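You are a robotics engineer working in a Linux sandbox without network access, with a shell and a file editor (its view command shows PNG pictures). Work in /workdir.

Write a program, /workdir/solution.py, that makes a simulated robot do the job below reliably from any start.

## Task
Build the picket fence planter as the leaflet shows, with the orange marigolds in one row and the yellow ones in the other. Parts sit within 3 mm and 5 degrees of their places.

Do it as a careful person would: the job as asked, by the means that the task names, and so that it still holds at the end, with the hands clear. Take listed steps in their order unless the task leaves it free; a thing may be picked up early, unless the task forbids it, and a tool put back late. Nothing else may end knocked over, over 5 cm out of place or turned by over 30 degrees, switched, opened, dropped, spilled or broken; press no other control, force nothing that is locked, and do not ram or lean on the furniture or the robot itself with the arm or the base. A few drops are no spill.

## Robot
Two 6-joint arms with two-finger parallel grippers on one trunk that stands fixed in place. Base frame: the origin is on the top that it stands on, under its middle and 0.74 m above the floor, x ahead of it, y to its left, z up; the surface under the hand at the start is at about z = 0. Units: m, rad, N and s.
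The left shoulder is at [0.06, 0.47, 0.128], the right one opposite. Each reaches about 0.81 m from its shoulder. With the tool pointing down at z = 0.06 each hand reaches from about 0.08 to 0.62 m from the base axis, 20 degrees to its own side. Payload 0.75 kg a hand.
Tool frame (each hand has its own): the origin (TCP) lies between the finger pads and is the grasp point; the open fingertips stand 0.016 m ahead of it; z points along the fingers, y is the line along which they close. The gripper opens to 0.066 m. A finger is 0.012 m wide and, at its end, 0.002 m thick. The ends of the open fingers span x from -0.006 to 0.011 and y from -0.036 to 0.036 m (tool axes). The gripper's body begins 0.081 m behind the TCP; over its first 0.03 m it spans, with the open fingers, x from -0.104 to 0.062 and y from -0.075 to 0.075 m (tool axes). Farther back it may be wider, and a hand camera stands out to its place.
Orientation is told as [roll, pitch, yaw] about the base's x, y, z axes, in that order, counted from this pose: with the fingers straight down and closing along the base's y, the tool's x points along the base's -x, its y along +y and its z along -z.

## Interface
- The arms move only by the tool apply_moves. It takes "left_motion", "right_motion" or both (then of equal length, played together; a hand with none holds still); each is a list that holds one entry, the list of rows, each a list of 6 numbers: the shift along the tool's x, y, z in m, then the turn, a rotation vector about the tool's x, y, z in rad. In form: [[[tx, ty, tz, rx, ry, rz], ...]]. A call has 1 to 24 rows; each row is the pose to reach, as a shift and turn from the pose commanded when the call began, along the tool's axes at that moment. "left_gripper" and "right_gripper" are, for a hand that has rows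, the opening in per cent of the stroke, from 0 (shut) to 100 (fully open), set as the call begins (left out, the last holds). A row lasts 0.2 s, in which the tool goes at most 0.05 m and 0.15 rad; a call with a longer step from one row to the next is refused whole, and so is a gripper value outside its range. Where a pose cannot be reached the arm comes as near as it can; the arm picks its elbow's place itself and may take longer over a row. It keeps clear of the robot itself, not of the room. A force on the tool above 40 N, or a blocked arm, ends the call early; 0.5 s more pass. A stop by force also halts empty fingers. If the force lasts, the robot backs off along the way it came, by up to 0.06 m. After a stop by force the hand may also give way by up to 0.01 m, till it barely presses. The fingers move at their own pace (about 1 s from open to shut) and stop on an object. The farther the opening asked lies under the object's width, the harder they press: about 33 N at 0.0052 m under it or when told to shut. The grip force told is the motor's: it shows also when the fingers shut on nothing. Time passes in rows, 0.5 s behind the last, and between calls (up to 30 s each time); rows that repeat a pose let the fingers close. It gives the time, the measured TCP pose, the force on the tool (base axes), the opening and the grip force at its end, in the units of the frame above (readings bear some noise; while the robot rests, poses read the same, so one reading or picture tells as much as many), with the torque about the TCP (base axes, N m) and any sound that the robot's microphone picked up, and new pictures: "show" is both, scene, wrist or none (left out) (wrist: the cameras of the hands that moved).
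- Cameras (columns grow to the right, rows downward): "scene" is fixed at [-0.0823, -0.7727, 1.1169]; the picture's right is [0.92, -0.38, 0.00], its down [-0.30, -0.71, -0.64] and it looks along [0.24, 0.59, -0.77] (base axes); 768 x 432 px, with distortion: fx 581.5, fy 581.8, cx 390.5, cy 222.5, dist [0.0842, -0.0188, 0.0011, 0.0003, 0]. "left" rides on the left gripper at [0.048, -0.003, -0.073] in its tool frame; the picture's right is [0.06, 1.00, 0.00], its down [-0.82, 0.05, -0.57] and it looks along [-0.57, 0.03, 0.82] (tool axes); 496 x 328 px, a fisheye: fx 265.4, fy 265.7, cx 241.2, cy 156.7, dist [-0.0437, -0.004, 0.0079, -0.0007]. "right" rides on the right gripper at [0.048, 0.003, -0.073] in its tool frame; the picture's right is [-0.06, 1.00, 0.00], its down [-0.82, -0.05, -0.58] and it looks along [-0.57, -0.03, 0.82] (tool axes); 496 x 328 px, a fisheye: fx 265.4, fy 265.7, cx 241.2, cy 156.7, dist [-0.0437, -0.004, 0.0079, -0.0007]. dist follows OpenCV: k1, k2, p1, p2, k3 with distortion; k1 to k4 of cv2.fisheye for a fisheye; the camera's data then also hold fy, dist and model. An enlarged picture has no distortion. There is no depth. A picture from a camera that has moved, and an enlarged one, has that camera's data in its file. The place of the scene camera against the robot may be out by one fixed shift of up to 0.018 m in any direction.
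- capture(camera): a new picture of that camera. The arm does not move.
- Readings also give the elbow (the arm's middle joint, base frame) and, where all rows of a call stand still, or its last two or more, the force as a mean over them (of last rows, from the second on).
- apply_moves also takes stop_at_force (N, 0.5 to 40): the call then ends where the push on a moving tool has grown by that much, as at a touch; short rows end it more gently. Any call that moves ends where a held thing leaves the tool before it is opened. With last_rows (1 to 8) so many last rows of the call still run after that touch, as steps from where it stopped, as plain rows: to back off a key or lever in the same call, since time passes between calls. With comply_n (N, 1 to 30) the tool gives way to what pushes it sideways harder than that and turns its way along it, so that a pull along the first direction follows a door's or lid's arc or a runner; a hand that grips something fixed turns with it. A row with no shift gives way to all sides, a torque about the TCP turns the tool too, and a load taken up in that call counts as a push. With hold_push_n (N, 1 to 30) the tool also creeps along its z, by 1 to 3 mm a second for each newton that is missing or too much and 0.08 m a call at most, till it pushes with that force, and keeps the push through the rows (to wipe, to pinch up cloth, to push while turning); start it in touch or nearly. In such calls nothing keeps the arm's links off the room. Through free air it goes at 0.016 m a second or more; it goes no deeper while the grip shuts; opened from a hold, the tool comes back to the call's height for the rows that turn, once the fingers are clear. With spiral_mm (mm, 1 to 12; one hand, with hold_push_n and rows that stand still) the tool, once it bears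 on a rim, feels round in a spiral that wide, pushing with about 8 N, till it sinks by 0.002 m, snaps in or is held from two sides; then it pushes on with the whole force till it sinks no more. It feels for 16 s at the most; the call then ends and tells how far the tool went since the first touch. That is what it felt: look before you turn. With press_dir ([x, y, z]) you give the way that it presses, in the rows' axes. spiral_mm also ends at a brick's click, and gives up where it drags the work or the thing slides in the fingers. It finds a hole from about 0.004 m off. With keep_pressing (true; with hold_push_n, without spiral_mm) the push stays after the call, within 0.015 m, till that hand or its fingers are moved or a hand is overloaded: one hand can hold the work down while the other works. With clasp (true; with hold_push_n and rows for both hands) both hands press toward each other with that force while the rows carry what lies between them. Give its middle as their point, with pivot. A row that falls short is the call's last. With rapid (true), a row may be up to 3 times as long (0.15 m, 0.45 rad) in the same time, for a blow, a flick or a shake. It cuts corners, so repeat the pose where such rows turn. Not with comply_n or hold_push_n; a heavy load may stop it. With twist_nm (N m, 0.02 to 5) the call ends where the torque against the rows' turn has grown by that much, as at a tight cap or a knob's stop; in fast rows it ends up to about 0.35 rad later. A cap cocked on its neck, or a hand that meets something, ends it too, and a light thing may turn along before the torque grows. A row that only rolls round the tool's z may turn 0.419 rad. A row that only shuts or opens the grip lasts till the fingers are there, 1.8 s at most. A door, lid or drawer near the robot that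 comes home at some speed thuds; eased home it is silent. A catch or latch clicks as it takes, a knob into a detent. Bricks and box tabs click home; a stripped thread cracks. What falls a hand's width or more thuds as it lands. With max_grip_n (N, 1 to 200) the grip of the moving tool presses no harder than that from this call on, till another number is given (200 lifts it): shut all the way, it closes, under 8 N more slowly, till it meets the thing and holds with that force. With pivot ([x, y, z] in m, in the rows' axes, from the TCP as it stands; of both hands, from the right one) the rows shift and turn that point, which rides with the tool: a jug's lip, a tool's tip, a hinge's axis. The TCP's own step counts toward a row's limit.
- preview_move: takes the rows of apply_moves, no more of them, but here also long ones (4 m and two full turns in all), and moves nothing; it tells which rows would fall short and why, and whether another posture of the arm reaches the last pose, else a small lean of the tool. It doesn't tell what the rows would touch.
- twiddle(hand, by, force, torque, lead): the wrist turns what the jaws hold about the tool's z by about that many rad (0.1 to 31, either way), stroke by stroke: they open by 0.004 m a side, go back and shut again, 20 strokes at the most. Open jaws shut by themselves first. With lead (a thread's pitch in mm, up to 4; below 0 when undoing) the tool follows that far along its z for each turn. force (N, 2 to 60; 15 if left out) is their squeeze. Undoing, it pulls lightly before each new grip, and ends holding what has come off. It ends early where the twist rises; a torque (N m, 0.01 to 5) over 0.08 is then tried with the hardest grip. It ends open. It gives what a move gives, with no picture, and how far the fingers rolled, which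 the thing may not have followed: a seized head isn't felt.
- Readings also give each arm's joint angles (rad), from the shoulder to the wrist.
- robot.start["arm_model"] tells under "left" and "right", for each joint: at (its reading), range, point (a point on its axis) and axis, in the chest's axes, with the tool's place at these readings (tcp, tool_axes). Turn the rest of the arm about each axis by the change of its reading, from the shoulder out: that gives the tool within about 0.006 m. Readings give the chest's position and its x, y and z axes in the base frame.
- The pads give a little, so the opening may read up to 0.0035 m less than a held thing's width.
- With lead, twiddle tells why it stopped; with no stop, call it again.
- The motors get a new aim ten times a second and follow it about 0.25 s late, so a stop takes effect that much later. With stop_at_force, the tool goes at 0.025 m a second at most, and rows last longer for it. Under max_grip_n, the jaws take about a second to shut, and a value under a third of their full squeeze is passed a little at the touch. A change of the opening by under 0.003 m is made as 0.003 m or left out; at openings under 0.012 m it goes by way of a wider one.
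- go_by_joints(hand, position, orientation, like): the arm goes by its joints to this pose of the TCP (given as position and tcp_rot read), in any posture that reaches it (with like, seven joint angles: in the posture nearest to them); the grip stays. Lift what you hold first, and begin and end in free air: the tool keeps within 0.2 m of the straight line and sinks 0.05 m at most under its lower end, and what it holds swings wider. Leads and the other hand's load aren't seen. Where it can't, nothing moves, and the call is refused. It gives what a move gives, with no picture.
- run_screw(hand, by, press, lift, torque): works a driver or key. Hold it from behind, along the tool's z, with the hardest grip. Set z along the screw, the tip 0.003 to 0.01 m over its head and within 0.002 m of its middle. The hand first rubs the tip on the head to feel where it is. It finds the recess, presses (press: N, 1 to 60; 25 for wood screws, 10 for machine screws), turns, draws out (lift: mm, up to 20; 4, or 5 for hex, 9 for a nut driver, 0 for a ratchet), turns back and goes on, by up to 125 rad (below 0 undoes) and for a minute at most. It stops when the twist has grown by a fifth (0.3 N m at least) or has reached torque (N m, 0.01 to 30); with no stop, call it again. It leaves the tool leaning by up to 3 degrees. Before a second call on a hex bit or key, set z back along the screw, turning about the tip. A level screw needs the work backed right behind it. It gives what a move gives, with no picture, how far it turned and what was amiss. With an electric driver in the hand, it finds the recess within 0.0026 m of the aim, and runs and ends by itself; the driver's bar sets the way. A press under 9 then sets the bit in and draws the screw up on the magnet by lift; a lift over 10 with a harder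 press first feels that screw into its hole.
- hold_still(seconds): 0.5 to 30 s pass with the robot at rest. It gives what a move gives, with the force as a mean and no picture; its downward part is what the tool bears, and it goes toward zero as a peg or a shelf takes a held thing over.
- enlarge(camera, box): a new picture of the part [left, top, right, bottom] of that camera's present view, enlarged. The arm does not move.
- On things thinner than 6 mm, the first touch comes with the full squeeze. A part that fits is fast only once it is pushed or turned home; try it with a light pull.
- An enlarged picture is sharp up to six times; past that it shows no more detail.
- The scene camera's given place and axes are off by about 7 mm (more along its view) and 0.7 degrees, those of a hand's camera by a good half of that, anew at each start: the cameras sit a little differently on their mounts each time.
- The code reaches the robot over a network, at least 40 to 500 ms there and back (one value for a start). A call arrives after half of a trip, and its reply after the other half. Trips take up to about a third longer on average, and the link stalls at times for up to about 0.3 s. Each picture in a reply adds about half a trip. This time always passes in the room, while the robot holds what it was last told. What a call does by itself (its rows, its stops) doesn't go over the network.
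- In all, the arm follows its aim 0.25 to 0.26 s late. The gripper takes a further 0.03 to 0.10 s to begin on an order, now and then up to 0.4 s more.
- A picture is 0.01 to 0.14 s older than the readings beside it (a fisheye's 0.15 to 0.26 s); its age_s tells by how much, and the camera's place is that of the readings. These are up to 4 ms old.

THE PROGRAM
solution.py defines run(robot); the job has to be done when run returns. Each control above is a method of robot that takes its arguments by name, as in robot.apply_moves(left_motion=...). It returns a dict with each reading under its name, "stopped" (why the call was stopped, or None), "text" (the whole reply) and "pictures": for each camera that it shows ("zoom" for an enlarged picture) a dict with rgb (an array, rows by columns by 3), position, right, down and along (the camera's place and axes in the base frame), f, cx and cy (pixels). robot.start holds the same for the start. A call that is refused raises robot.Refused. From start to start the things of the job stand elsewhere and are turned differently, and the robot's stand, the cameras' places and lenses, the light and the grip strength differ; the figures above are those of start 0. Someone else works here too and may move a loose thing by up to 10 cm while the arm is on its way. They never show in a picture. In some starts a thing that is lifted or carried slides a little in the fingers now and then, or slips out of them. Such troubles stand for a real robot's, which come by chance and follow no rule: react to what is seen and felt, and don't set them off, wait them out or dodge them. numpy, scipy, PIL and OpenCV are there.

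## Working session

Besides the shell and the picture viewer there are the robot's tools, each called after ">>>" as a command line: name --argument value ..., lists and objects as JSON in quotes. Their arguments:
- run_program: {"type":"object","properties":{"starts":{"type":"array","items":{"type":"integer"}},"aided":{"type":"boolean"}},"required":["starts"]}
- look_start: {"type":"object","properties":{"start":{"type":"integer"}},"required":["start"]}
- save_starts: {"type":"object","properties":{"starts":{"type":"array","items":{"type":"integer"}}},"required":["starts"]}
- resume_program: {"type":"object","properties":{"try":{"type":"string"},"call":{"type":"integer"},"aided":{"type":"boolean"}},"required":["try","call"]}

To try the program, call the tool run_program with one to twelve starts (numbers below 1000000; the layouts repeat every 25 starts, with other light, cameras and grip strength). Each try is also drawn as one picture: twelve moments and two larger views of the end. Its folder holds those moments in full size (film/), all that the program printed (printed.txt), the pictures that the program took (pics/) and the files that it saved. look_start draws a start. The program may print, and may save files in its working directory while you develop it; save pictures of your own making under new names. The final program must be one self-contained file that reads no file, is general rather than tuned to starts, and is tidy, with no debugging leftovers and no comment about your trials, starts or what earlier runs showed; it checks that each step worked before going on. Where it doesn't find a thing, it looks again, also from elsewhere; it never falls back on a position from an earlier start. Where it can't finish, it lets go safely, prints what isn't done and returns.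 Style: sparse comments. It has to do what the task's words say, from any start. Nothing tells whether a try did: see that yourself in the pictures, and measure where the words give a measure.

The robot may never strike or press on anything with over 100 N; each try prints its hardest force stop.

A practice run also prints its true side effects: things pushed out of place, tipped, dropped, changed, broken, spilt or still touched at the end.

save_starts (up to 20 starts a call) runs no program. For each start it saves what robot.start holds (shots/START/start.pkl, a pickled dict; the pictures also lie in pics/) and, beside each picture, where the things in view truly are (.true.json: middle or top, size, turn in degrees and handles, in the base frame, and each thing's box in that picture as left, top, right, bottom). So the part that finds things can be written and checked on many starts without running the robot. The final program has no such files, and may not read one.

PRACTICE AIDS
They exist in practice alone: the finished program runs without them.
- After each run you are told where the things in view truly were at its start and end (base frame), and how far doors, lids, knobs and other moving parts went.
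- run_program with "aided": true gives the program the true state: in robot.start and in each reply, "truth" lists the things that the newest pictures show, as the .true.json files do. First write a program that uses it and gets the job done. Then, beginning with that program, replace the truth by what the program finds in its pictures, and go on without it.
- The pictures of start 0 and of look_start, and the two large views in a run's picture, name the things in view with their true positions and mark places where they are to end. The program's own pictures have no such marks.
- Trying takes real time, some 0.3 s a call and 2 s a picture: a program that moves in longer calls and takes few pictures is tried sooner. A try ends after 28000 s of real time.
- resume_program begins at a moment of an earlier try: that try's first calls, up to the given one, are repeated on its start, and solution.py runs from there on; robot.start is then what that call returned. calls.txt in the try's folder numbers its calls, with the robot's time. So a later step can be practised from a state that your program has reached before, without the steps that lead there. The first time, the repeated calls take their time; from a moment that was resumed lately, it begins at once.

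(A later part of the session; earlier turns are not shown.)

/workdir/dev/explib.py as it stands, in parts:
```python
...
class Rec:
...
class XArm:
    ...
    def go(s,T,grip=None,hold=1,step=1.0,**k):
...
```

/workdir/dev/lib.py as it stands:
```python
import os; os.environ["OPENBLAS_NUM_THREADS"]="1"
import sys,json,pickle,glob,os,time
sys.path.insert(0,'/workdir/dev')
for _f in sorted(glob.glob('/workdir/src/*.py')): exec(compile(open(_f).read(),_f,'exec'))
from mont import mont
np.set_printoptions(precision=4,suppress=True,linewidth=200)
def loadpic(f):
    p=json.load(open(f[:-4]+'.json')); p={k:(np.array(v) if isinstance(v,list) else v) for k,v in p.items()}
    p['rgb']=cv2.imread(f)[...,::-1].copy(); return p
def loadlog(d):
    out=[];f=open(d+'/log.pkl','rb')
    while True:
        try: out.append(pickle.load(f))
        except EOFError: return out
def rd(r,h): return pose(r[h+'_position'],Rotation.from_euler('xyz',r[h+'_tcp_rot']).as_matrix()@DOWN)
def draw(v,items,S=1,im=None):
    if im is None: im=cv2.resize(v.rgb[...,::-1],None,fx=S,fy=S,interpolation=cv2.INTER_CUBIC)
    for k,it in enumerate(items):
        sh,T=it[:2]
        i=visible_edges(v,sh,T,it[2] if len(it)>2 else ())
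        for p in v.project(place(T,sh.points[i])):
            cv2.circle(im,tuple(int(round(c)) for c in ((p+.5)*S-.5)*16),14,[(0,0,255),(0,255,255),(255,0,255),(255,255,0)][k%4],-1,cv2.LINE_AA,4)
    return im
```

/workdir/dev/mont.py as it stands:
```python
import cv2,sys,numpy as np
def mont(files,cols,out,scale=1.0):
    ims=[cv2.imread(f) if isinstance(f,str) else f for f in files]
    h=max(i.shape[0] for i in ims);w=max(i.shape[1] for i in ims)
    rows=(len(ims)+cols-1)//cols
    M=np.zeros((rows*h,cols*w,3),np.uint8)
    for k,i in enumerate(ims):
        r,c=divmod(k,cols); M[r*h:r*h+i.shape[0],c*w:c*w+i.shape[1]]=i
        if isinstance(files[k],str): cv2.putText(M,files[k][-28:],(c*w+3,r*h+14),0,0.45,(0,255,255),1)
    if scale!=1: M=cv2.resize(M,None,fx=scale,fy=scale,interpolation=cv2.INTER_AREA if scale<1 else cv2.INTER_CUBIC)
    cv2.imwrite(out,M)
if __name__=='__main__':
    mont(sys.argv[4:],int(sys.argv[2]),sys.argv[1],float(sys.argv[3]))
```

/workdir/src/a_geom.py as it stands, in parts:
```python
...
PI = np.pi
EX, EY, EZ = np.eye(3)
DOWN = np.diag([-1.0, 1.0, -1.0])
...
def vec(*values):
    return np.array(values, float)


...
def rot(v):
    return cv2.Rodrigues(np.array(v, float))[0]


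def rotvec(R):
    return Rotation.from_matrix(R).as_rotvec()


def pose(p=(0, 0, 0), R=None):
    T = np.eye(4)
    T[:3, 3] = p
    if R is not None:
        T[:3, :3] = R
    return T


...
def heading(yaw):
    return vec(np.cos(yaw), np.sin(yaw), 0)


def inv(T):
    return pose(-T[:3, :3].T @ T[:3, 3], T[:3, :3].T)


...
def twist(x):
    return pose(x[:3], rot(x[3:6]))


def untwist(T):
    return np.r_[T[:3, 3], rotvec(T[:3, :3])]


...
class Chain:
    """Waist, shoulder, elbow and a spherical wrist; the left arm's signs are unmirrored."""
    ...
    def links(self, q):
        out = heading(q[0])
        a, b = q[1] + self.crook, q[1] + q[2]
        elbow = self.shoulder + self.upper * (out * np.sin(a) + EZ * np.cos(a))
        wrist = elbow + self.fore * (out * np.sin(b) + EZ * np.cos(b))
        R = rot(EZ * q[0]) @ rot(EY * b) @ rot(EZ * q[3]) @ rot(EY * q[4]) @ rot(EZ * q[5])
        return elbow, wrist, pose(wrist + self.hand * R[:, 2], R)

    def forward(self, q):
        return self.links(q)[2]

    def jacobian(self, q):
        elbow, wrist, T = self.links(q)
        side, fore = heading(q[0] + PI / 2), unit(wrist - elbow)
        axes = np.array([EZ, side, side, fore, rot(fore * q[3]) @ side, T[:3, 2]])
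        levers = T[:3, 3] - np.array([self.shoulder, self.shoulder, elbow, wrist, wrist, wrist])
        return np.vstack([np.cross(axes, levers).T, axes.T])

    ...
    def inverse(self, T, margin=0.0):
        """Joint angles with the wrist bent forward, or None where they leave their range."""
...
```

View /workdir/pics/m.png

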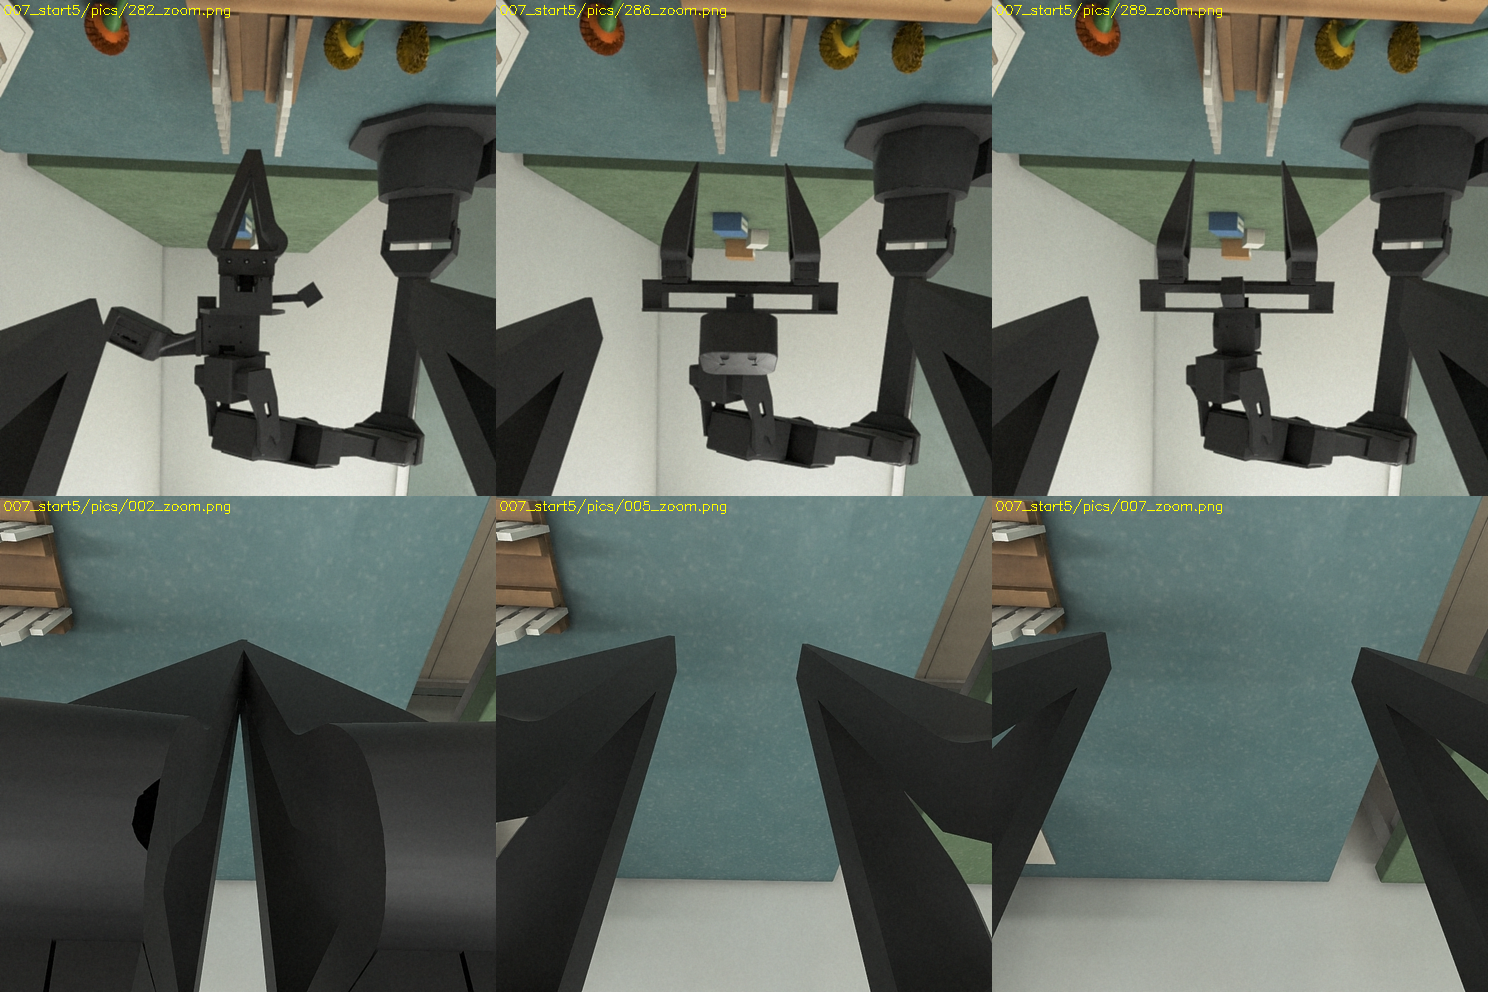

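```bash
cd /workdir/dev; cat > cal2.py <<'E'
from lib import *
data=pickle.load(open('cal.pkl','rb'))
def prep(s,h):
    d=data[s];ch=Chain(d['st']['arm_model'][h],vec(0,0,.128))
    R=[dict(r,k=k) for k,r in enumerate([r for r in d['rows'] if r['h']==h]) if r['share']>.58]
    for r in R:
        r['X']=rd(r['r'],h);r['q']=ch.inverse(r['X']);r['C']=d['B']@inv(r['T'])
    M=np.array([untwist(inv(r['X'])@r['told']) for r in R]);M0=twist(M.mean(0))
    for r in R: r['X']=r['told']@inv(M0);r['q']=ch.inverse(r['X'])
    return ch,R,M0,M.std(0)
if __name__=='__main__':
  for s in data:
    for h in('left','right'):
        ch,R,M0,sd=prep(s,h)
        if s==5 and h=='right':
            print(untwist(M0),sd)
            for r in R:
                E=r['C']@inv(M0);print(r['k'],r['q'].round(2),((E[:3,3]-r['X'][:3,3])*1000).round(1),(rotvec(E[:3,:3]@r['X'][:3,:3].T)*1000).round(1),((ch.inverse(E)-r['q'])*1000).round(1) if ch.inverse(E) is not None else '')
        def res(x):
            o=[]
            for r in R:
                q=r['q'];J=ch.jacobian(q)
                C=ch.forward(q+x[:6]+x[12:18]*-J[2])@M0@twist(x[6:12])
                e=untwist(inv(data[s]['B'])@C@r['T']);o.append(np.r_[e[:3],e[3:]*.2]*1000)
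            return np.r_[np.ravel(o),x*10]
        f=least_squares(res,np.zeros(18));print(s,h,(f.x*1000).round(1),f.fun[:-18].reshape(-1,6).std(0).round(2))
E
python3 cal2.py
```

```text
5 left [ -9.9  -1.6   7.4  26.1  -9.5  -6.6  -1.4   2.4   8.9  -2.9   1.3  -7.    0.   -6.5 -10.2   0.5   9.8   0. ] [0.19 0.16 0.2  0.34 0.24 0.13]
[ 0.0479  0.0028 -0.0732 -0.4686 -0.4981  1.5754] [0.0003 0.0003 0.0002 0.001  0.0009 0.0007]
0 [ 1.    0.42  0.89 -0.    1.94 -0.48] [-2.5  5.3 -1.2] [ -0.7 -58.7   5.9] [ 32.4 -15.   27.  -50.3 -42.   14.9]
1 [0.86 0.4  1.06 0.37 1.67 1.62] [-4.   7.9 -2.9] [ -3.7 -51.4   2.1] [ 34.1  -8.5  14.1 -44.  -42.8  13.6]
2 [ 1.17  0.36  1.21 -0.27  1.52 -1.82] [-1.4  9.4  2.9] [ 12.4 -62.3  26.9] [ 31.7  -0.3   2.4 -54.  -34.1  15.7]
3 [0.84 0.41 1.04 0.39 1.7  1.5 ] [-4.1  7.8 -3.1] [ -5.  -50.2   1.2] [ 33.8  -9.3  15.4 -43.6 -42.6  12.9]
4 [0.99 0.21 1.24 0.12 1.41 2.66] [-2.5  9.3  1.3] [  8.3 -56.9   9.2] [ 35.6  -1.5   2.3 -49.5 -40.2  17.4]
5 [1.06 0.19 1.13 0.12 1.78 0.8 ] [-4.2  6.4 -1. ] [  5.8 -52.5   3.8] [ 38.   -8.9  14.3 -47.  -37.1  19.3]
6 [ 1.33  0.18  1.28 -0.45  1.49 -2.07] [-3.5 10.2  6.1] [ 22.8 -59.2  27.7] [ 33.5   1.5  -1.7 -54.4 -31.5  16.1]
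7 [0.89 0.56 0.72 0.34 1.95 1.28] [-5.2  8.3 -3. ] [ -1.9 -49.   -4.8] [ 33.7 -14.5  25.6 -44.7 -45.8  12.7]
8 [ 0.69  0.26  1.43  0.34  1.47 -1.34] [ 0.1  2.9 -3.8] [-21.2 -56.9  13.4] [ 28.3  -9.5  15.9 -52.  -40.7   9.2]
9 [ 1.15  0.37  1.11 -0.04  1.71  0.74] [-5.1  7.  -0.6] [  9.5 -54.6  14.5] [ 36.3  -7.4  14.4 -45.7 -36.1  20.1]
10 [ 0.86 -0.16  1.74  0.06  1.26 -1.19] [0.8 3.7 1.1] [ -5.6 -61.   15.2] [ 33.4 -10.   12.9 -56.4 -38.   18.3]
11 [ 0.93 -0.01  1.53  0.2   1.21  2.58] [-2.2  8.1  1.6] [  6.3 -56.9  10.1] [ 37.1  -4.    5.3 -51.  -43.3  18.7]
12 [1.1  0.48 0.91 0.03 1.69 2.22] [-4.9 10.  -0.4] [ 13.7 -56.4   8.5] [ 36.1  -3.2   8.5 -47.  -42.3  19. ]
13 [ 0.72 -0.01  1.7   0.3   1.31 -1.02] [-0.1  2.2 -2.4] [-18.6 -57.1  14.1] [ 31.4 -11.2  15.6 -53.4 -39.5  13.8]
14 [ 1.3   0.5   0.76 -0.15  1.96  1.18] [-6.6  8.4 -0.6] [ 18.3 -50.2   6.9] [ 35.7  -0.9   6.9 -43.  -33.2  21.6]
15 [ 0.87  0.13  1.35  0.19  1.65 -0.11] [-1.6  4.2 -1.9] [ -8.3 -56.4   9.5] [ 34.  -11.4  16.7 -50.2 -37.   14.4]
16 [1.06 0.34 0.84 0.06 2.02 0.35] [-4.7  6.1 -1.3] [  4.9 -53.5  -1.2] [ 37.  -15.2  26.4 -48.1 -41.5  18.6]
17 [0.83 0.48 1.05 0.4  1.7  1.25] [-4.4  7.  -3.8] [ -7.3 -49.9   4.5] [ 32.3 -10.8  18.5 -42.1 -42.4  11.1]
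18 [ 0.59 -0.06  1.9   0.53  1.19 -0.93] [-1.3  0.4 -4.5] [-28.7 -50.9  16.4] [ 29.9 -11.7  15.5 -51.  -38.9  10.3]
19 [ 0.72  0.28  1.35  0.3   1.49 -1.61] [ 0.5  3.8 -3.1] [-18.1 -59.1  11.1] [ 28.6  -8.9  14.6 -52.8 -41.7   9.6]
20 [ 0.72  0.29  1.34  0.3   1.49 -1.61] [ 0.7  3.7 -3.3] [-17.8 -58.9  11.1] [ 28.   -8.8  15.1 -52.5 -42.1   9. ]
21 [ 0.72  0.29  1.34  0.3   1.49 -1.61] [ 0.8  3.8 -3.2] [-17.8 -58.8  10.7] [ 27.9  -8.2  14.2 -52.4 -41.7   9.1]
22 [ 0.72  0.32  1.34  0.3   1.49 -1.61] [ 0.7  3.8 -3.3] [-18.9 -58.6  12.6] [ 28.1  -7.6  13.2 -52.8 -40.4   9.6]
23 [ 0.72  0.29  1.34  0.3   1.49 -1.61] [ 0.7  3.8 -3.3] [-17.6 -58.6  10.7] [ 27.9  -8.5  15.  -52.2 -42.2   9. ]
24 [ 0.72  0.29  1.34  0.3   1.49 -1.61] [-0.2  3.3 -4.7] [-21.1 -55.7  11.4] [ 28.7  -8.7  19.7 -52.7 -42.4   9.5]
25 [ 0.72  0.29  1.34  0.3   1.49 -1.61] [ 0.7  3.9 -3.3] [-17.7 -58.2  11. ] [ 28.1  -7.9  14.2 -52.  -41.6   9.6]
26 [ 0.72  0.29  1.34  0.3   1.49 -1.61] [ 0.8  3.8 -3.1] [-17.8 -59.2  11.2] [ 28.2  -8.5  14.1 -52.7 -41.7   9.5]
27 [ 0.72  0.29  1.34  0.3   1.49 -1.61] [ 0.8  4.  -3.2] [-17.7 -59.3  11.5] [ 28.4  -8.   14.  -52.7 -42.    9.3]
28 [ 0.72  0.29  1.34  0.3   1.49 -1.61] [ 0.9  3.7 -3.3] [-17.4 -59.3  11.5] [ 27.8  -8.5  14.9 -52.4 -42.5   8.5]
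29 [ 0.72  0.29  1.34  0.3   1.49 -1.61] [ 0.6  3.9 -3.1] [-17.8 -58.7  11.3] [ 28.3  -8.4  14.3 -52.4 -41.5   9.5]
30 [ 0.72  0.29  1.34  0.3   1.49 -1.61] [ 0.7  3.8 -3.2] [-17.5 -58.9  11.5] [ 27.9  -8.7  15.2 -52.3 -42.3   8.7]
31 [ 0.72  0.29  1.34  0.3   1.49 -1.61] [ 0.7  3.8 -3.2] [-17.7 -58.6  11.4] [ 28.   -8.2  14.2 -52.2 -41.5   9. ]
32 [ 1.    0.47  0.66 -0.13  1.98 -1.67] [-0.6  7.2  1.4] [  1.8 -60.1   2.1] [ 31.   -6.5  12.5 -53.5 -37.9  11.4]
33 [ 0.77  0.34  1.02  0.17  1.84 -1.08] [ 0.2  4.4 -1.9] [-14.7 -57.5   3.9] [ 29.2 -11.6  18.7 -52.9 -39.    9.1]
34 [ 1.49  0.1   1.72 -0.48  1.21  1.63] [-9.1 11.1  2.5] [ 27.7 -39.4  43.2] [ 39.4   6.   -1.8 -46.1 -27.   23.4]
35 [1.   0.16 1.2  0.15 1.74 0.54] [-3.7  5.6 -1.5] [  2.5 -54.    4.9] [ 37.1 -12.4  19.4 -47.7 -40.1  17.7]
36 [ 1.18  0.59  0.67 -0.31  1.98 -1.39] [-2.3  7.5  1.9] [  9.5 -62.8  13.5] [ 31.   -6.   13.4 -52.3 -37.   14.1]
37 [ 1.05 -0.09  1.6   0.02  1.45  0.07] [-1.8  5.   0.3] [  3.3 -55.9  14.9] [ 38.5  -7.9  11.7 -51.4 -33.6  21.2]
38 [ 1.04 -0.49  2.18  0.03  0.95 -0.  ] [-1.8  4.3  2. ] [  4.8 -53.5  23.7] [ 43.3  -8.1   8.7 -59.8 -31.   30.7]
39 [ 1.37  0.22  1.24 -0.26  1.71  0.62] [-5.1  7.6  1.2] [ 19.7 -51.2  19.3] [ 36.8  -0.8   5.1 -45.5 -28.5  21.1]
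40 [ 1.21  0.5   0.86 -0.06  1.8   1.68] [-6.4  9.3 -0.9] [ 16.4 -53.6   9. ] [ 37.2  -3.2  10.9 -45.3 -39.8  21.8]
41 [ 1.27  0.48  1.06 -0.2   1.74  0.9 ] [-6.   8.2 -0.1] [ 16.1 -53.5  21.2] [ 36.   -2.3   8.3 -44.2 -32.4  21.2]
42 [ 1.01  0.4   1.11 -0.07  1.61 -1.77] [-0.2  7.9  1. ] [  1.6 -62.7  17.6] [ 30.9  -1.7   3.7 -53.3 -34.6  13.6]
43 [1.03 0.38 1.06 0.12 1.76 0.73] [-4.6  6.4 -1.7] [  2.6 -54.4   9.1] [ 35.2 -10.7  18.4 -45.7 -39.2  16.7]
44 [ 1.21  0.27  1.16 -0.31  1.55 -2.18] [-2.3  9.7  4.4] [ 17.1 -61.5  21.7] [ 32.9   0.3   0.4 -53.8 -34.   16.3]
45 [ 0.68  0.12  1.74  0.45  1.19 -1.24] [-0.6  1.8 -4. ] [-23.  -54.9  17.8] [ 28.8  -8.4  13.6 -51.7 -40.2  10.9]
46 [0.81 0.14 1.36 0.39 1.39 2.13] [-2.2  7.4 -1.3] [ -3.8 -52.5   3.7] [ 34.7  -6.    8.1 -46.  -42.7  13.8]
47 [ 1.28  0.52  0.81 -0.43  1.89 -1.49] [-3.2  8.3  3.4] [ 14.2 -63.2  19.5] [ 32.5  -1.9   6.  -53.8 -32.1  15.1]
5 right [ 31.1 -14.1  12.3 -46.7 -34.5   6.6   0.7  -2.   -0.5   4.7  -4.5   4.9   0.   21.  -23.3  28.   24.4   0. ] [0.23 0.35 0.32 0.23 0.49 0.22]
20 left [  4.1 -39.8  41.6 -48.6 -43.2 -25.6  -2.8  -0.3  -7.   -3.7  16.3 -19.7  -0.   40.7 -64.2  47.   36.    0. ] [0.52 0.55 0.29 0.4  0.68 0.28]
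20 right [ -8.1 -17.6  24.4  45.7 -24.1 -51.9  -2.6  -1.3  -0.7   0.8  23.5 -46.7   0.   21.7 -38.6   0.   35.2   0. ] [0.28 0.48 0.49 0.47 0.43 0.14]
13 left [  3.6 -12.2  23.5 -25.  -25.4   4.4   0.8  -5.2  -7.5   5.3   0.3   5.5  -0.    7.4 -29.6  -6.2   7.4   0. ] [0.24 0.19 0.21 0.33 0.26 0.14]
13 right [ 19.4   0.8  -6.9 -42.5  -9.7  43.1   3.6  -1.7   0.3  -5.4 -24.6  35.2   0.    6.2  16.2   7.7 -16.3   0. ] [0.31 0.25 0.16 0.58 0.57 0.17]
```

```bash
cd /workdir/dev; cat > cal3.py <<'E'
from cal2 import *
def grav(ch,q):
    e,w,T=ch.links(q);J=ch.jacobian(q);out=heading(q[0]);c=w+T[:3,2]*.085-T[:3,0]*.01
    rad=lambda p:(p-ch.shoulder)@out
    mh,mf,mu=.75,.55,.8
    t2=mu*rad(e)*.7+mf*(rad(e)+rad(w))/2+mh*rad(c);t3=mf*(rad(w)-rad(e))*.55+mh*(rad(c)-rad(e))
    tw=[np.cross(c-w,-EZ)@J[3:,j]*mh for j in(3,4,5)]
    return 9.81*np.r_[0,t2,t3,tw]
sets={'base':list(range(18,24)),'gain':list(range(24,30)),'both':list(range(18,30))}
for s in data:
    for h in('left','right'):
      ch,R,M0,sd=prep(s,h);R=[r for r in R if not 21<r['k']<32]
      qm=np.mean([r['q'] for r in R],0)
      for r in R:r['g']=grav(ch,r['q'])
      for nm,ex in sets.items():
        act=list(range(18))+ex
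        def res(y):
            x=np.zeros(30);x[act]=y;o=[]
            for r in R:
                q=r['q']
                C=pose(ch.shoulder)@twist(x[18:24])@pose(-ch.shoulder)@ch.forward(q+x[:6]+x[12:18]*r['g']+x[24:30]*(q-qm))@M0@twist(x[6:12])
                e=untwist(inv(data[s]['B'])@C@r['T']);o.append(np.r_[e[:3],e[3:]*.2]*1000)
            return np.r_[np.ravel(o),y*10]
        f=least_squares(res,np.zeros(len(act)),loss='soft_l1',f_scale=.3);print(s,h,nm,(np.median(np.abs(f.fun[:-len(act)].reshape(-1,6)),0)*1.48).round(2),' '.join('|'*(i%6==0)+'%.1f'%v for i,v in enumerate(f.x*1000)))
# torque model
for s in data:
  log=loadlog(f'/workdir/runs/007_start{s}')
  for h in('left','right'):
    ch=Chain(log[0][2]['arm_model'][h],vec(0,0,.128));cmd=rd(log[0][2],h);E=[];TA=[];DQ=[];G=[]
    for n,a,r in log[1:]:
        if h+'_motion' in a:
            q0=ch.inverse(cmd);cmd=cmd@twist(np.array(a[h+'_motion'][0][-1]));q=ch.inverse(rd(r,h));qc=ch.inverse(cmd)
            if h+'_mean force' in r and q is not None and q[4]>.4:
                E.append(qc-q);TA.append(ch.jacobian(q).T@np.r_[r[h+'_mean force'],r[h+'_moment']]);DQ.append(qc-q0);G.append(grav(ch,q))
    E,TA,DQ=map(np.array,(E,TA,DQ));o=[]
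    for j in range(6):
        k=np.polyfit(E[:,j],TA[:,j],1);m=np.abs(DQ[:,j])>.05;d=np.polyfit(np.sign(DQ[m,j]),E[m,j],1)
        o.append('K%.0f b%.2f sd%.1f dead%.1f/%.1f/%.1f'%(k[0],k[1],1000*np.std(np.polyval(k,E[:,j])-TA[:,j])/abs(k[0]),d[0]*1e3,d[1]*1e3,1e3*np.std(np.polyval(d,np.sign(DQ[m,j]))-E[m,j])))
    print(s,h,' | '.join(o))
E
python3 cal3.py
```

```text
5 left base [0.13 0.18 0.18 0.3  0.09 0.09] |-0.9 0.6 4.9 26.9 -9.2 -2.5 |-0.3 2.2 9.0 -3.1 -1.6 -4.2 |-0.0 -0.2 -0.7 1.9 1.6 -8.2 |-4.5 -1.9 0.8 -3.1 1.5 -0.9
5 left gain [0.19 0.16 0.23 0.32 0.21 0.15] |-10.1 -2.8 5.2 26.0 -9.5 -6.8 |-1.3 2.5 8.8 -3.3 1.2 -7.4 |-0.0 -0.2 -0.7 5.5 5.5 -5.7 |0.4 1.4 1.4 3.5 2.5 -0.0
5 left both [0.12 0.18 0.15 0.24 0.08 0.1 ] |-1.0 1.5 6.5 27.0 -10.1 -2.7 |-0.3 2.1 9.3 -3.1 -1.6 -4.4 |-0.0 -0.3 -0.6 5.3 5.7 -6.0 |-4.2 -2.2 0.8 -5.3 0.5 -1.0 |1.2 1.2 0.1 0.7 1.1 0.1
5 right base [0.12 0.11 0.14 0.12 0.09 0.07] |11.9 2.0 -3.1 -45.8 -31.2 3.3 |0.0 -0.9 -2.0 4.7 -2.3 2.4 |0.0 0.2 0.1 1.3 -5.6 -7.3 |-3.8 0.8 -2.3 1.3 -4.0 11.9
5 right gain [0.22 0.18 0.21 0.41 0.54 0.2 ] |31.7 8.9 -6.7 -47.3 -35.0 7.1 |0.7 -2.1 -0.3 4.0 -4.3 5.4 |-0.0 -2.7 4.2 8.2 4.4 -35.6 |1.5 16.8 -2.1 -0.2 1.6 -0.1
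5 right both [0.14 0.11 0.13 0.12 0.09 0.08] |11.8 8.5 -6.3 -45.8 -31.5 3.3 |0.0 -0.8 -2.3 4.8 -2.3 2.4 |-0.0 -0.9 1.0 -0.5 -7.8 -3.8 |-3.9 0.7 -2.4 0.9 -3.7 11.8 |-1.0 4.8 -0.6 -0.8 -0.6 -0.0
20 left base [0.17 0.19 0.23 0.28 0.16 0.14] |8.7 3.6 0.8 -46.5 -36.6 -20.2 |-0.8 0.9 -7.2 -2.4 10.6 -15.1 |0.0 -0.1 -2.1 2.1 -0.6 -15.3 |-10.3 1.8 -0.1 -4.1 0.4 8.7
20 left gain [0.26 0.39 0.21 0.45 0.73 0.33] |3.9 -40.6 41.3 -46.2 -37.7 -28.5 |-2.6 -1.0 -5.3 -4.4 14.8 -18.5 |0.0 3.0 -6.9 1.9 -0.4 -43.2 |12.1 -6.9 -2.4 -4.5 -3.6 1.3
20 left both [0.16 0.18 0.18 0.23 0.19 0.09] |8.7 0.5 2.8 -46.1 -38.5 -20.2 |-0.8 1.3 -7.6 -2.5 10.3 -15.2 |0.0 0.4 -1.6 7.3 5.3 -14.5 |-10.2 1.0 -0.6 -6.1 0.1 8.7 |0.6 -3.1 -1.7 2.7 1.3 -0.1
20 right base [0.15 0.19 0.17 0.27 0.14 0.07] |-5.9 11.4 6.0 47.7 -21.2 -67.0 |-2.5 -0.2 -1.2 2.4 17.2 -35.3 |-0.0 -0.3 -2.2 -4.4 0.1 6.4 |-3.2 -1.9 -0.6 4.1 -8.5 -5.9
20 right gain [0.25 0.28 0.26 0.38 0.23 0.19] |-8.0 -1.3 8.4 42.5 -21.5 -64.1 |-2.1 -1.5 0.5 2.7 16.8 -35.0 |0.0 -1.7 0.9 -19.3 4.6 -6.7 |10.1 11.5 -4.3 -8.9 -3.3 0.5
20 right both [0.13 0.14 0.19 0.25 0.13 0.07] |-5.7 16.7 -1.8 46.9 -21.7 -66.8 |-2.5 -0.4 -0.7 2.5 17.2 -35.2 |0.0 -0.9 0.6 -3.0 3.1 0.9 |-3.0 -1.8 -0.3 6.8 -9.4 -5.7 |0.8 4.3 -0.3 -1.0 1.7 -0.0
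13 left base [0.15 0.15 0.21 0.18 0.11 0.1 ] |1.1 6.1 6.6 -24.9 -25.0 3.6 |0.6 -5.5 -5.6 7.2 0.8 5.0 |-0.0 -0.1 -0.1 3.9 0.9 -12.5 |-0.5 2.9 1.0 -8.5 -5.3 1.1
13 left gain [0.18 0.16 0.19 0.26 0.15 0.08] |3.9 -12.5 13.7 -24.5 -21.2 4.4 |0.8 -5.9 -6.1 5.8 0.2 5.6 |-0.0 0.1 -0.1 -4.9 -7.0 -23.8 |4.9 1.8 -1.5 -2.1 -3.1 0.0
13 left both [0.14 0.14 0.21 0.17 0.1  0.09] |1.1 10.9 2.4 -25.0 -25.2 3.6 |0.6 -5.5 -5.5 7.1 0.7 5.0 |0.0 -0.9 1.0 5.4 1.7 -7.3 |-0.6 3.1 1.1 -8.5 -5.3 1.1 |-0.5 3.9 0.5 0.8 0.7 -0.2
13 right base [0.13 0.12 0.12 0.18 0.11 0.09] |3.4 -0.6 0.2 -41.7 -10.2 43.3 |1.1 -1.1 -0.4 -5.0 -15.0 28.4 |-0.0 0.1 0.0 -0.1 -2.9 -15.9 |-5.0 3.9 -0.9 -3.0 -1.6 3.4
13 right gain [0.31 0.2  0.16 0.76 0.5  0.16] |19.1 5.9 -2.9 -41.8 -8.6 53.1 |2.9 -1.6 0.3 -5.8 -18.6 28.5 |0.0 -0.3 -0.2 5.9 1.0 -13.6 |0.5 2.6 2.1 2.5 1.9 -0.2
13 right both [0.1  0.11 0.15 0.2  0.12 0.1 ] |3.4 -2.1 0.1 -41.7 -9.1 43.3 |1.1 -1.4 0.2 -4.9 -15.0 28.4 |0.0 0.3 -0.2 -2.4 -2.3 -18.3 |-5.0 3.9 -0.7 -3.1 -1.6 3.4 |1.9 0.9 1.9 -1.3 0.9 0.1
5 left K-1 b-0.02 sd286.0 dead0.4/1.2/3.1 | K3 b0.48 sd272.1 dead14.3/-6.6/5.7 | K-103 b0.72 sd21.0 dead4.3/1.9/8.2 | K-2 b0.02 sd68.8 dead-0.5/-4.0/4.7 | K-3 b0.40 sd551.7 dead1.9/-4.1/5.7 | K-2 b0.00 sd11.5 dead1.3/0.5/5.4
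5 right K-1 b0.01 sd473.4 dead0.1/-1.0/3.8 | K11 b0.27 sd62.6 dead14.2/-4.5/6.2 | K-147 b-0.09 sd13.5 dead3.0/-0.0/6.9 | K3 b-0.00 sd49.4 dead0.4/3.7/3.2 | K68 b0.14 sd21.9 dead2.0/-1.5/5.1 | K-1 b-0.00 sd24.3 dead2.7/-1.2/3.9
20 left K4 b0.07 sd91.7 dead0.1/2.2/3.8 | K28 b0.61 sd32.0 dead15.9/-9.6/5.7 | K-93 b0.82 sd24.8 dead4.6/2.7/7.8 | K-2 b-0.02 sd70.9 dead-0.8/-6.1/3.6 | K-11 b0.55 sd164.0 dead1.3/-3.7/5.5 | K-0 b-0.00 sd125.3 dead2.0/0.9/5.4
20 right K6 b-0.03 sd68.6 dead0.3/-0.1/4.0 | K25 b0.36 sd33.0 dead15.2/-4.0/5.8 | K-146 b0.45 sd14.7 dead6.5/0.4/7.7 | K-3 b0.02 sd67.3 dead-0.2/3.5/3.7 | K72 b0.40 sd23.0 dead3.0/-2.1/4.7 | K-2 b-0.00 sd16.1 dead2.3/-0.1/4.7
13 left K5 b-0.01 sd73.8 dead1.0/2.0/2.7 | K10 b0.42 sd75.8 dead15.5/-6.4/4.4 | K-224 b-0.24 sd7.1 dead6.7/-2.7/5.9 | K-0 b0.01 sd489.5 dead-0.3/-8.0/3.7 | K140 b0.36 sd10.2 dead3.2/-0.9/4.6 | K-2 b0.01 sd16.5 dead1.0/3.6/4.0
13 right K1 b-0.02 sd536.9 dead0.3/-1.6/5.4 | K11 b0.13 sd65.9 dead12.7/1.0/6.0 | K-230 b-0.88 sd6.7 dead6.1/-3.2/5.0 | K-5 b0.03 sd34.5 dead1.4/3.8/4.6 | K113 b-0.10 sd12.0 dead3.7/0.2/4.1 | K-1 b-0.00 sd36.8 dead3.2/-2.6/6.5
```

```bash
cd /workdir/dev; cat > cal4.py <<'E'
from lib import *
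for s in (5,20,13):
  log=loadlog(f'/workdir/runs/007_start{s}')
  for h in('left','right'):
   for hyp in (0,1,2,3):
    ch=Chain(log[0][2]['arm_model'][h],vec(0,0,.128));cmd=rd(log[0][2],h);X=cmd;E=[];DQ=[]
    for n,a,r in log[1:]:
        if h+'_motion' in a:
            q0=ch.inverse(cmd);x=np.array(a[h+'_motion'][0][-1]);Rm=X[:3,:3]
            if hyp==0: cmd=cmd@twist(x)
            if hyp==1: cmd=pose(cmd[:3,3]+Rm@x[:3],rot(Rm@x[3:])@cmd[:3,:3])
            if hyp==2: cmd=pose(cmd[:3,3]+Rm@x[:3],cmd[:3,:3]@rot(x[3:]))
            if hyp==3: cmd=cmd@twist(np.round(x,3))
            q=ch.inverse(rd(r,h));qc=ch.inverse(cmd)
            if h+'_mean force' in r and q is not None and q[4]>.4 and qc is not None and q0 is not None: E.append(qc-q);DQ.append(qc-q0)
        if 't' in r: X=rd(r,h)
    E,DQ=map(np.array,(E,DQ));o=[]
    for j in range(6):
        m=np.abs(DQ[:,j])>.05;d=np.polyfit(np.sign(DQ[m,j]),E[m,j],1)
        o.append('%.1f/%.1f/%.1f'%(d[0]*1e3,d[1]*1e3,1e3*np.std(np.polyval(d,np.sign(DQ[m,j]))-E[m,j])))
    if s==5: print(s,h,hyp,' | '.join(o))
    if s==5 and h=='right' and hyp==0:
        for e,d in list(zip(E,DQ))[:50]: print((d*1000).round().astype(int),(e*1000).round().astype(int))
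E
python3 cal4.py
```

```text
5 left 0 0.4/1.2/3.1 | 14.3/-6.6/5.7 | 4.3/1.9/8.2 | -0.5/-4.0/4.7 | 1.9/-4.1/5.7 | 1.3/0.5/5.4
5 left 1 6.3/-2.2/12.0 | 23.0/-5.2/40.4 | 27.5/-29.9/81.9 | 18.5/3.0/43.6 | 15.0/16.6/65.9 | 13.0/-2.1/40.5
5 left 2 -0.1/0.0/4.9 | 19.0/0.2/9.5 | 13.9/-31.9/15.7 | -4.0/-1.9/9.5 | 6.2/21.2/9.5 | -1.8/-3.5/13.8
5 left 3 0.4/-1.7/4.1 | 14.5/-4.2/6.1 | 5.0/-4.1/7.6 | -1.1/-2.9/5.4 | 2.0/-0.2/5.0 | 1.6/-3.9/6.9
5 right 0 0.1/-1.0/3.8 | 14.2/-4.5/6.2 | 3.0/-0.0/6.9 | 0.4/3.7/3.2 | 2.0/-1.5/5.1 | 2.7/-1.2/3.9
[-903 -752  885   -1 -146 -901] [ 13  -9   0 -12   0  12]
[0 0 0 0 0 0] [ 13  -7  -4 -12   3  11]
[0 0 0 0 0 0] [ 12  -6  -5 -12   4  10]
[  999   893 -1165     0   386  -487] [ -1  15 -11   2   1  -6]
[-140  -54  180  369 -278 2110] [ -1 -24   3   2  -1   0]
[  44   -6   23  -91  -22 -492] [ -1 -27   6   3  -8  -5]
[-36   9 -21  73  21 369] [ -2  16 -11   4   5   3]
[ 148 -232  213 -265 -289 1159] [  1 -20   1   4   0   2]
[   72   -25  -112    -9   367 -1867] [ -3 -22  -2   5   0  -7]
[0 0 0 0 0 0] [-3  7  2  6 -3 -6]
[-75  67 -98 136  80 579] [-4  9  0  6 -1 -2]
[ -195  -336   721   -11  -492 -2622] [  1 -25   4  -3  -4   0]
[ 455  142 -324 -374  247 2086] [ 0  7 -2  3 -2  2]
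[ -289  -547   625   102  -443 -1944] [ -4 -12  -1   5   4  -9]
[  8  20 -24  16  -6 420] [ 2 12 -5  2 -4  5]
[ 167  490 -625 -174  490 -368] [  0  15 -16   1   8  -5]
[ -387  -517   800   269  -390 -3237] [ -3 -12  -2   2   4   0]
[ 587  521 -925 -441  646 2203] [-3 -1 10  8 -4  0]
[ -427  -387   580   329  -311 -1295] [  1 -19   4   2  -5  -2]
[ 184  237 -522 -124  385  470] [-1 13 -7  6  4  1]
[-227  142  216  340 -326  905] [ 1 17 -4  2  1  5]
[ -239  -568   867   129  -528 -2191] [  2 -16  10   1 -13  -4]
[ 130  369 -575 -236  318 -678] [ 4 13 -8 -4  0 -5]
[-60   0   0   0   0   0] [ 0 10 -8 -5  2  2]
[60  0  0  0  0  0] [ 2  9 -1 -6  1  1]
[  0 -60   0   0   0   0] [  1 -24   0  -2   0  -2]
[ 0 60  0  0  0  0] [ 2  9  2 -1 -2  0]
[  0   0 -60   0   0   0] [ 2  8 -6 -2  1  1]
[ 0  0 60  0  0  0] [ 1  7 -7 -2  6  3]
[  0   0   0 -60   0   0] [ 1  6 -6  0  2  0]
[ 0  0  0 60  0  0] [ 1  7 -5  3  0  2]
[  0   0   0   0 -60   0] [ 1  6 -4  1 -2  2]
[ 0  0  0  0 60  0] [ 2  5 -4 -2  3  2]
[  0   0   0   0   0 -60] [ 2  5 -3  1 -1 -3]
[ 0  0  0  0  0 60] [ 1  4 -2  1  0  4]
[ 283  177 -675 -430  478  -60] [ 2  5 10  0 -7 -1]
[-236 -165  369  296 -135  591] [  0 -26   8  -3  -7   3]
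[ 721 -231  702 -640 -642 2710] [ -4 -26  11   6 -13  -2]
[ -501    96  -538   633   545 -1096] [-7 11 -2 10  2 -6]
[  189   417  -516  -465   236 -1933] [-3  1 12  7 -9 -7]
[-135 -695  925  340 -523 1468] [ -5 -16   2   5  -1  -1]
[  -9 -387  580    7 -504  -79] [-5 -4  5  7 -7 -8]
[ 326  721 -951 -288  770  621] [-5 12 -8  5  5 -5]
[-161  270 -373  201   77 1065] [-5  4  5  9 -6 -1]
[  75  -48  200 -146  -54 -786] [  0 -26   3   3   0  -5]
[ -268   -76    52   129  -141 -2665] [ -7 -30  11   8 -10  -8]
[  19  -17  -60  196  172 2509] [  1 -22  -8   5   7   7]
[0 0 0 0 0 0] [  0 -21   2   0  -5  -6]
[-529 -145  578  767 -357  951] [ -2 -15   2   4  -4   7]
[0 0 0 0 0 0] [ 3 13 -6 -1  1  2]
5 right 1 -3.0/8.3/18.9 | 24.4/3.2/52.7 | 13.6/-33.0/87.5 | -3.8/-25.1/49.0 | 19.0/29.9/84.8 | 0.9/-24.4/29.9
5 right 2 -0.1/-3.1/3.8 | 19.3/3.3/7.6 | 11.2/-30.9/12.5 | 0.9/3.2/3.7 | 5.7/20.9/8.6 | 4.5/-1.8/8.0
5 right 3 0.7/-0.3/4.0 | 12.7/-11.5/8.9 | 0.1/9.8/15.1 | 0.2/4.2/3.5 | 0.6/-4.0/9.2 | 2.4/0.3/4.3
```

```bash
cd /workdir/dev; cat > cal4.py <<'E'
from lib import *
np.set_printoptions(precision=2)
for s in (5,20):
  log=loadlog(f'/workdir/runs/007_start{s}')
  for h in('left','right'):
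    ch=Chain(log[0][2]['arm_model'][h],vec(0,0,.128));cmd=c0=rd(log[0][2],h);R=[]
    for n,a,r in log[1:]:
        if h+'_motion' in a:
            cmd=cmd@twist(np.array(a[h+'_motion'][0][-1]))
            X=rd(r,h);q=ch.inverse(X)
            if h+'_mean force' in r and q is not None and q[4]>.4: R.append((inv(c0)@cmd,X,q,ch.jacobian(q),np.r_[r[h+'_mean force'],r[h+'_moment']]))
    def parts(x):
        E=[];TA=[];DX=[]
        for c,X,q,J,w in R:
            c=c0@twist(x)@c;d=np.r_[c[:3,3]-X[:3,3],rotvec(c[:3,:3]@X[:3,:3].T)]
            E.append(np.linalg.solve(J,d));TA.append(J.T@w);DX.append(d)
        return np.array(E),np.array(TA),np.array(DX)
    Js=np.array([r[3] for r in R])
    def res(x):
        E,TA,DX=parts(x[:6])
        return (TA+E*x[6:12]*100+np.einsum('nij,ni->nj',Js,DX*np.repeat(x[12:14]*[1000,10],3))).ravel()
    f=least_squares(res,np.r_[np.zeros(6),np.ones(8)]);print(s,h,f.x[:6]*1000,f.x[6:],f.fun.reshape(-1,6).std(0),parts(f.x[:6])[1].std(0),log[0][2][h+'_tcp_rot'])
    def res(x):
        E,TA,DX=parts(x[:6])
        return (TA+np.linalg.solve(Js,(DX*np.repeat([x[12],1],3))[...,None])[...,0]*x[6:12]*100).ravel()
    f=least_squares(res,np.r_[np.zeros(6),np.ones(7)]);print('   ',f.x[:6]*1000,f.x[6:],f.fun.reshape(-1,6).std(0))
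    E,TA,DX=parts(f.x[:6]);A=np.c_[E,np.ones(len(E))];k=np.linalg.lstsq(A,TA,rcond=None)[0]
    if s==5: print(k.T,(A@k-TA).std(0))
E
python3 cal4.py
```

```text
5 left [  0.09  -5.76   8.54 -15.84   3.27   1.62] [-0.04  0.    1.22  0.38 -0.15  0.03  0.05 -4.9 ] [0.33 1.06 1.67 0.18 1.17 0.25] [0.32 0.84 2.31 0.17 1.57 0.03] [0.01, 0.007, 0.0]
    [  7.61  -9.21  11.32 -21.86   3.85  17.16] [-0.01 -0.24  1.54 -0.   -1.06  0.01  0.51] [0.32 0.84 1.52 0.17 1.07 0.03]
[[  13.19   -5.75   -0.5   -10.43   -4.04  -19.73    0.26]
 [ -36.04   -4.88  -10.34  -33.76  -14.59   31.79    0.11]
 [-221.44   99.31   24.9   -86.58    3.63  123.12   -5.54]
 [ -17.18   -1.53   -6.38   -6.14   -5.07   13.18   -0.25]
 [-125.96   81.09   47.5   -52.63   17.61   58.85   -3.66]
 [   1.03    0.33   -0.72   -0.06   -0.5    -1.69    0.  ]] [0.29 0.78 1.64 0.15 1.04 0.02]
5 right [ 1.45  0.48  0.5  11.29 -6.14  1.98] [-0.04  0.79  0.7   0.85  0.17  0.1  -0.08 -9.33] [0.49 0.76 1.29 0.25 0.77 0.43] [0.42 0.68 2.21 0.13 1.54 0.03] [-0.009, 0.009, 0.002]
    [ 19.56  16.38  11.05  12.13  -1.22 -13.17] [-0.   -0.25  1.27  0.   -0.89  0.    0.2 ] [0.42 0.63 1.19 0.13 0.72 0.03]
[[  0.96   5.62   7.61 -18.88   7.33 -15.22   0.45]
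 [-16.47  11.84   9.56  22.58   0.83  22.29   0.3 ]
 [ -7.64 116.46 115.48  17.86  55.61  -1.23  -0.85]
 [ -1.78  -0.87  -1.21   6.89  -3.41   5.33  -0.12]
 [  8.34  92.07  96.4   19.62  49.65  -1.62  -1.45]
 [ -0.01  -0.09  -0.35  -1.66  -0.05  -0.66   0.02]] [0.39 0.6  1.4  0.13 0.85 0.02]
20 left [  0.69  -1.36   1.39 -14.01  -2.3   -1.32] [-0.01  0.53  0.86  0.57 -0.46  0.06 -0.12 -8.02] [0.45 1.17 1.53 0.27 1.18 0.36] [0.35 0.96 2.45 0.13 1.77 0.03] [0.008, 0.007, 0.0]
    [  1.35  -3.31  11.77 -22.19   6.99   3.19] [ 0.01 -0.31  1.82  0.02 -1.26  0.    0.47] [0.35 0.9  1.47 0.12 1.07 0.03]
20 right [ 0.54  4.35  5.99 10.87 -1.35  0.83] [-0.08  0.02  1.33  0.67 -0.25  0.07  0.08 -7.15] [0.5  1.04 1.5  0.29 1.12 0.36] [0.41 0.89 2.52 0.18 1.7  0.04] [-0.01, 0.009, -0.005]
    [ 5.82  7.81 14.02 14.96 13.18 -8.72] [-0.   -0.23  1.93  0.02 -1.38  0.    0.49] [0.41 0.82 1.42 0.17 1.02 0.04]
```

```bash
cd /workdir
cat > dev/e4.py <<'E'
def run(robot):
    robot=Rec(robot)
    a=XArm(robot,'right');a.cmd=pose(a.cmd[:3,3],DOWN)
    T=pose((0.36,-0.1,0.15),rot(heading(0.89+PI/2)*-0.4)@rot(EZ*0.6)@DOWN)
    a.go(T,hold=3);q=a.c.inverse(T);print(q)
    for j,st,n in ((0,.001,5),(1,.004,9),(2,.003,7),(3,.003,5),(4,.003,5),(5,.003,5)):
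        for sg in [1]*n+[-1]*(2*n)+[0]*3+[1]*n:
            q[j]+=sg*st;a.go(a.c.forward(q),hold=0 if sg else 8)
E
cat src/a_geom.py dev/explib.py dev/e4.py > solution.py; cat > dev/an4.py <<'E'
from lib import *
d=sorted(glob.glob('/workdir/runs/*_start*'))[-1];log=loadlog(d);h='right'
ch=Chain(log[0][2]['arm_model'][h],vec(0,0,.128));cmd=pose(log[0][2][h+'_position'],DOWN);Q=[];C=[];P=[]
for n,a,r in log[1:]:
    cmd=cmd@twist(np.array(a[h+'_motion'][0][-1]));X=rd(r,h)
    q=np.array(r[h+'_joint angles'])[ch.JOINTS]*ch.signs;J=ch.jacobian(q);F=ch.forward(q)
    w=np.r_[[1/1e-4]*3,[1/6e-4]*3];e=np.r_[X[:3,3]-F[:3,3],rotvec(X[:3,:3]@F[:3,:3].T)]
    q=q+np.linalg.lstsq(np.vstack([J*w[:,None],np.eye(6)/6e-4]),np.r_[e*w,np.zeros(6)],rcond=None)[0]
    Q.append(q);C.append(ch.inverse(cmd))
Q,C=np.array(Q),np.array(C);im=np.full((1080,1500,3),255,np.uint8)
for j in range(6):
    y0=90+180*j;k=[9,2.2,3.5,5,5,5][j]*1000
    cv2.putText(im,f'j{j} grid 5 mrad',(5,y0-70),0,.5,(0,0,0))
    for g in range(-8,9):
        if abs(g*.005*k)<88: cv2.line(im,(0,int(y0-g*.005*k)),(1500,int(y0-g*.005*k)),(220,220,220))
    for A,col in((C,(255,0,0)),(Q,(0,0,255))):
        p=np.c_[np.arange(len(A))*8.8+10,y0-(A[:,j]-C[0,j])*k].astype(int);cv2.polylines(im,[p],False,col)
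        for x in p: cv2.circle(im,tuple(x),2,col,-1)
cv2.imwrite('/workdir/pics/m.png',im)
E
```

```text
(no output)
```

>>> run_program --starts '[4]' --aided true

```text
start 4: the program ran to its end; ended at 154 s after 163 calls; force stops 0; side effects: none; picture: runs/008_start4/film.png
truly, at the start (base frame, m): planter base middle [0.389, -0.158, 0.035], turned -86.0 degrees; stem block middle [0.239, -0.129, 0.018], turned -107.0 degrees; long fence panel middle [0.336, 0.177, 0.043], turned -126.0 degrees; long fence panel middle [0.381, 0.144, 0.043], turned -126.0 degrees; short fence panel middle [0.457, -0.431, 0.043], turned -79.0 degrees; short fence panel middle [0.511, -0.42, 0.043], turned -79.0 degrees; plastic marigold middle [0.493, 0.048, 0.011], turned 119.0 degrees; plastic marigold middle [0.528, -0.227, 0.011], turned 21.0 degrees; plastic marigold middle [0.548, -0.103, 0.012], turned -163.0 degrees; plastic marigold middle [0.093, -0.221, 0.011], turned -12.0 degrees; plastic marigold middle [0.509, -0.325, 0.011], turned -129.0 degrees; plastic marigold middle [0.241, -0.5, 0.01], turned 69.0 degrees; flower stand middle [0.345, 0.015, 0.02], turned 0.0 degrees; long panel holder middle [0.359, 0.161, 0.01], turned -126.0 degrees; flower stand middle [0.345, -0.315, 0.02], turned 0.0 degrees; short panel holder middle [0.484, -0.426, 0.01], turned -79.0 degrees
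truly, at the end (base frame, m): planter base middle [0.389, -0.158, 0.035], turned -86.0 degrees; stem block middle [0.239, -0.129, 0.018], turned -107.0 degrees; long fence panel middle [0.336, 0.177, 0.043], turned -126.0 degrees; long fence panel middle [0.381, 0.144, 0.043], turned -126.0 degrees; short fence panel middle [0.457, -0.431, 0.043], turned -79.0 degrees; short fence panel middle [0.511, -0.42, 0.043], turned -79.0 degrees; plastic marigold middle [0.493, 0.048, 0.011], turned 119.0 degrees; plastic marigold middle [0.528, -0.227, 0.011], turned 21.0 degrees; plastic marigold middle [0.548, -0.103, 0.012], turned -163.0 degrees; plastic marigold middle [0.093, -0.221, 0.011], turned -12.0 degrees; plastic marigold middle [0.509, -0.325, 0.011], turned -129.0 degrees; plastic marigold middle [0.241, -0.5, 0.01], turned 69.0 degrees; flower stand middle [0.345, 0.015, 0.02], turned 0.0 degrees; long panel holder middle [0.359, 0.161, 0.01], turned -126.0 degrees; flower stand middle [0.345, -0.315, 0.02], turned 0.0 degrees; leaflet middle [0.701, -0.206, 0.133], turned -93.0 degrees
[8.89400171e-01 1.69739838e-01 1.67015335e+00 2.97794248e-04
 9.01699549e-01 2.89262805e-01]
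```

```bash
cd /workdir/dev; python3 an4.py
```

```text
(no output)
```

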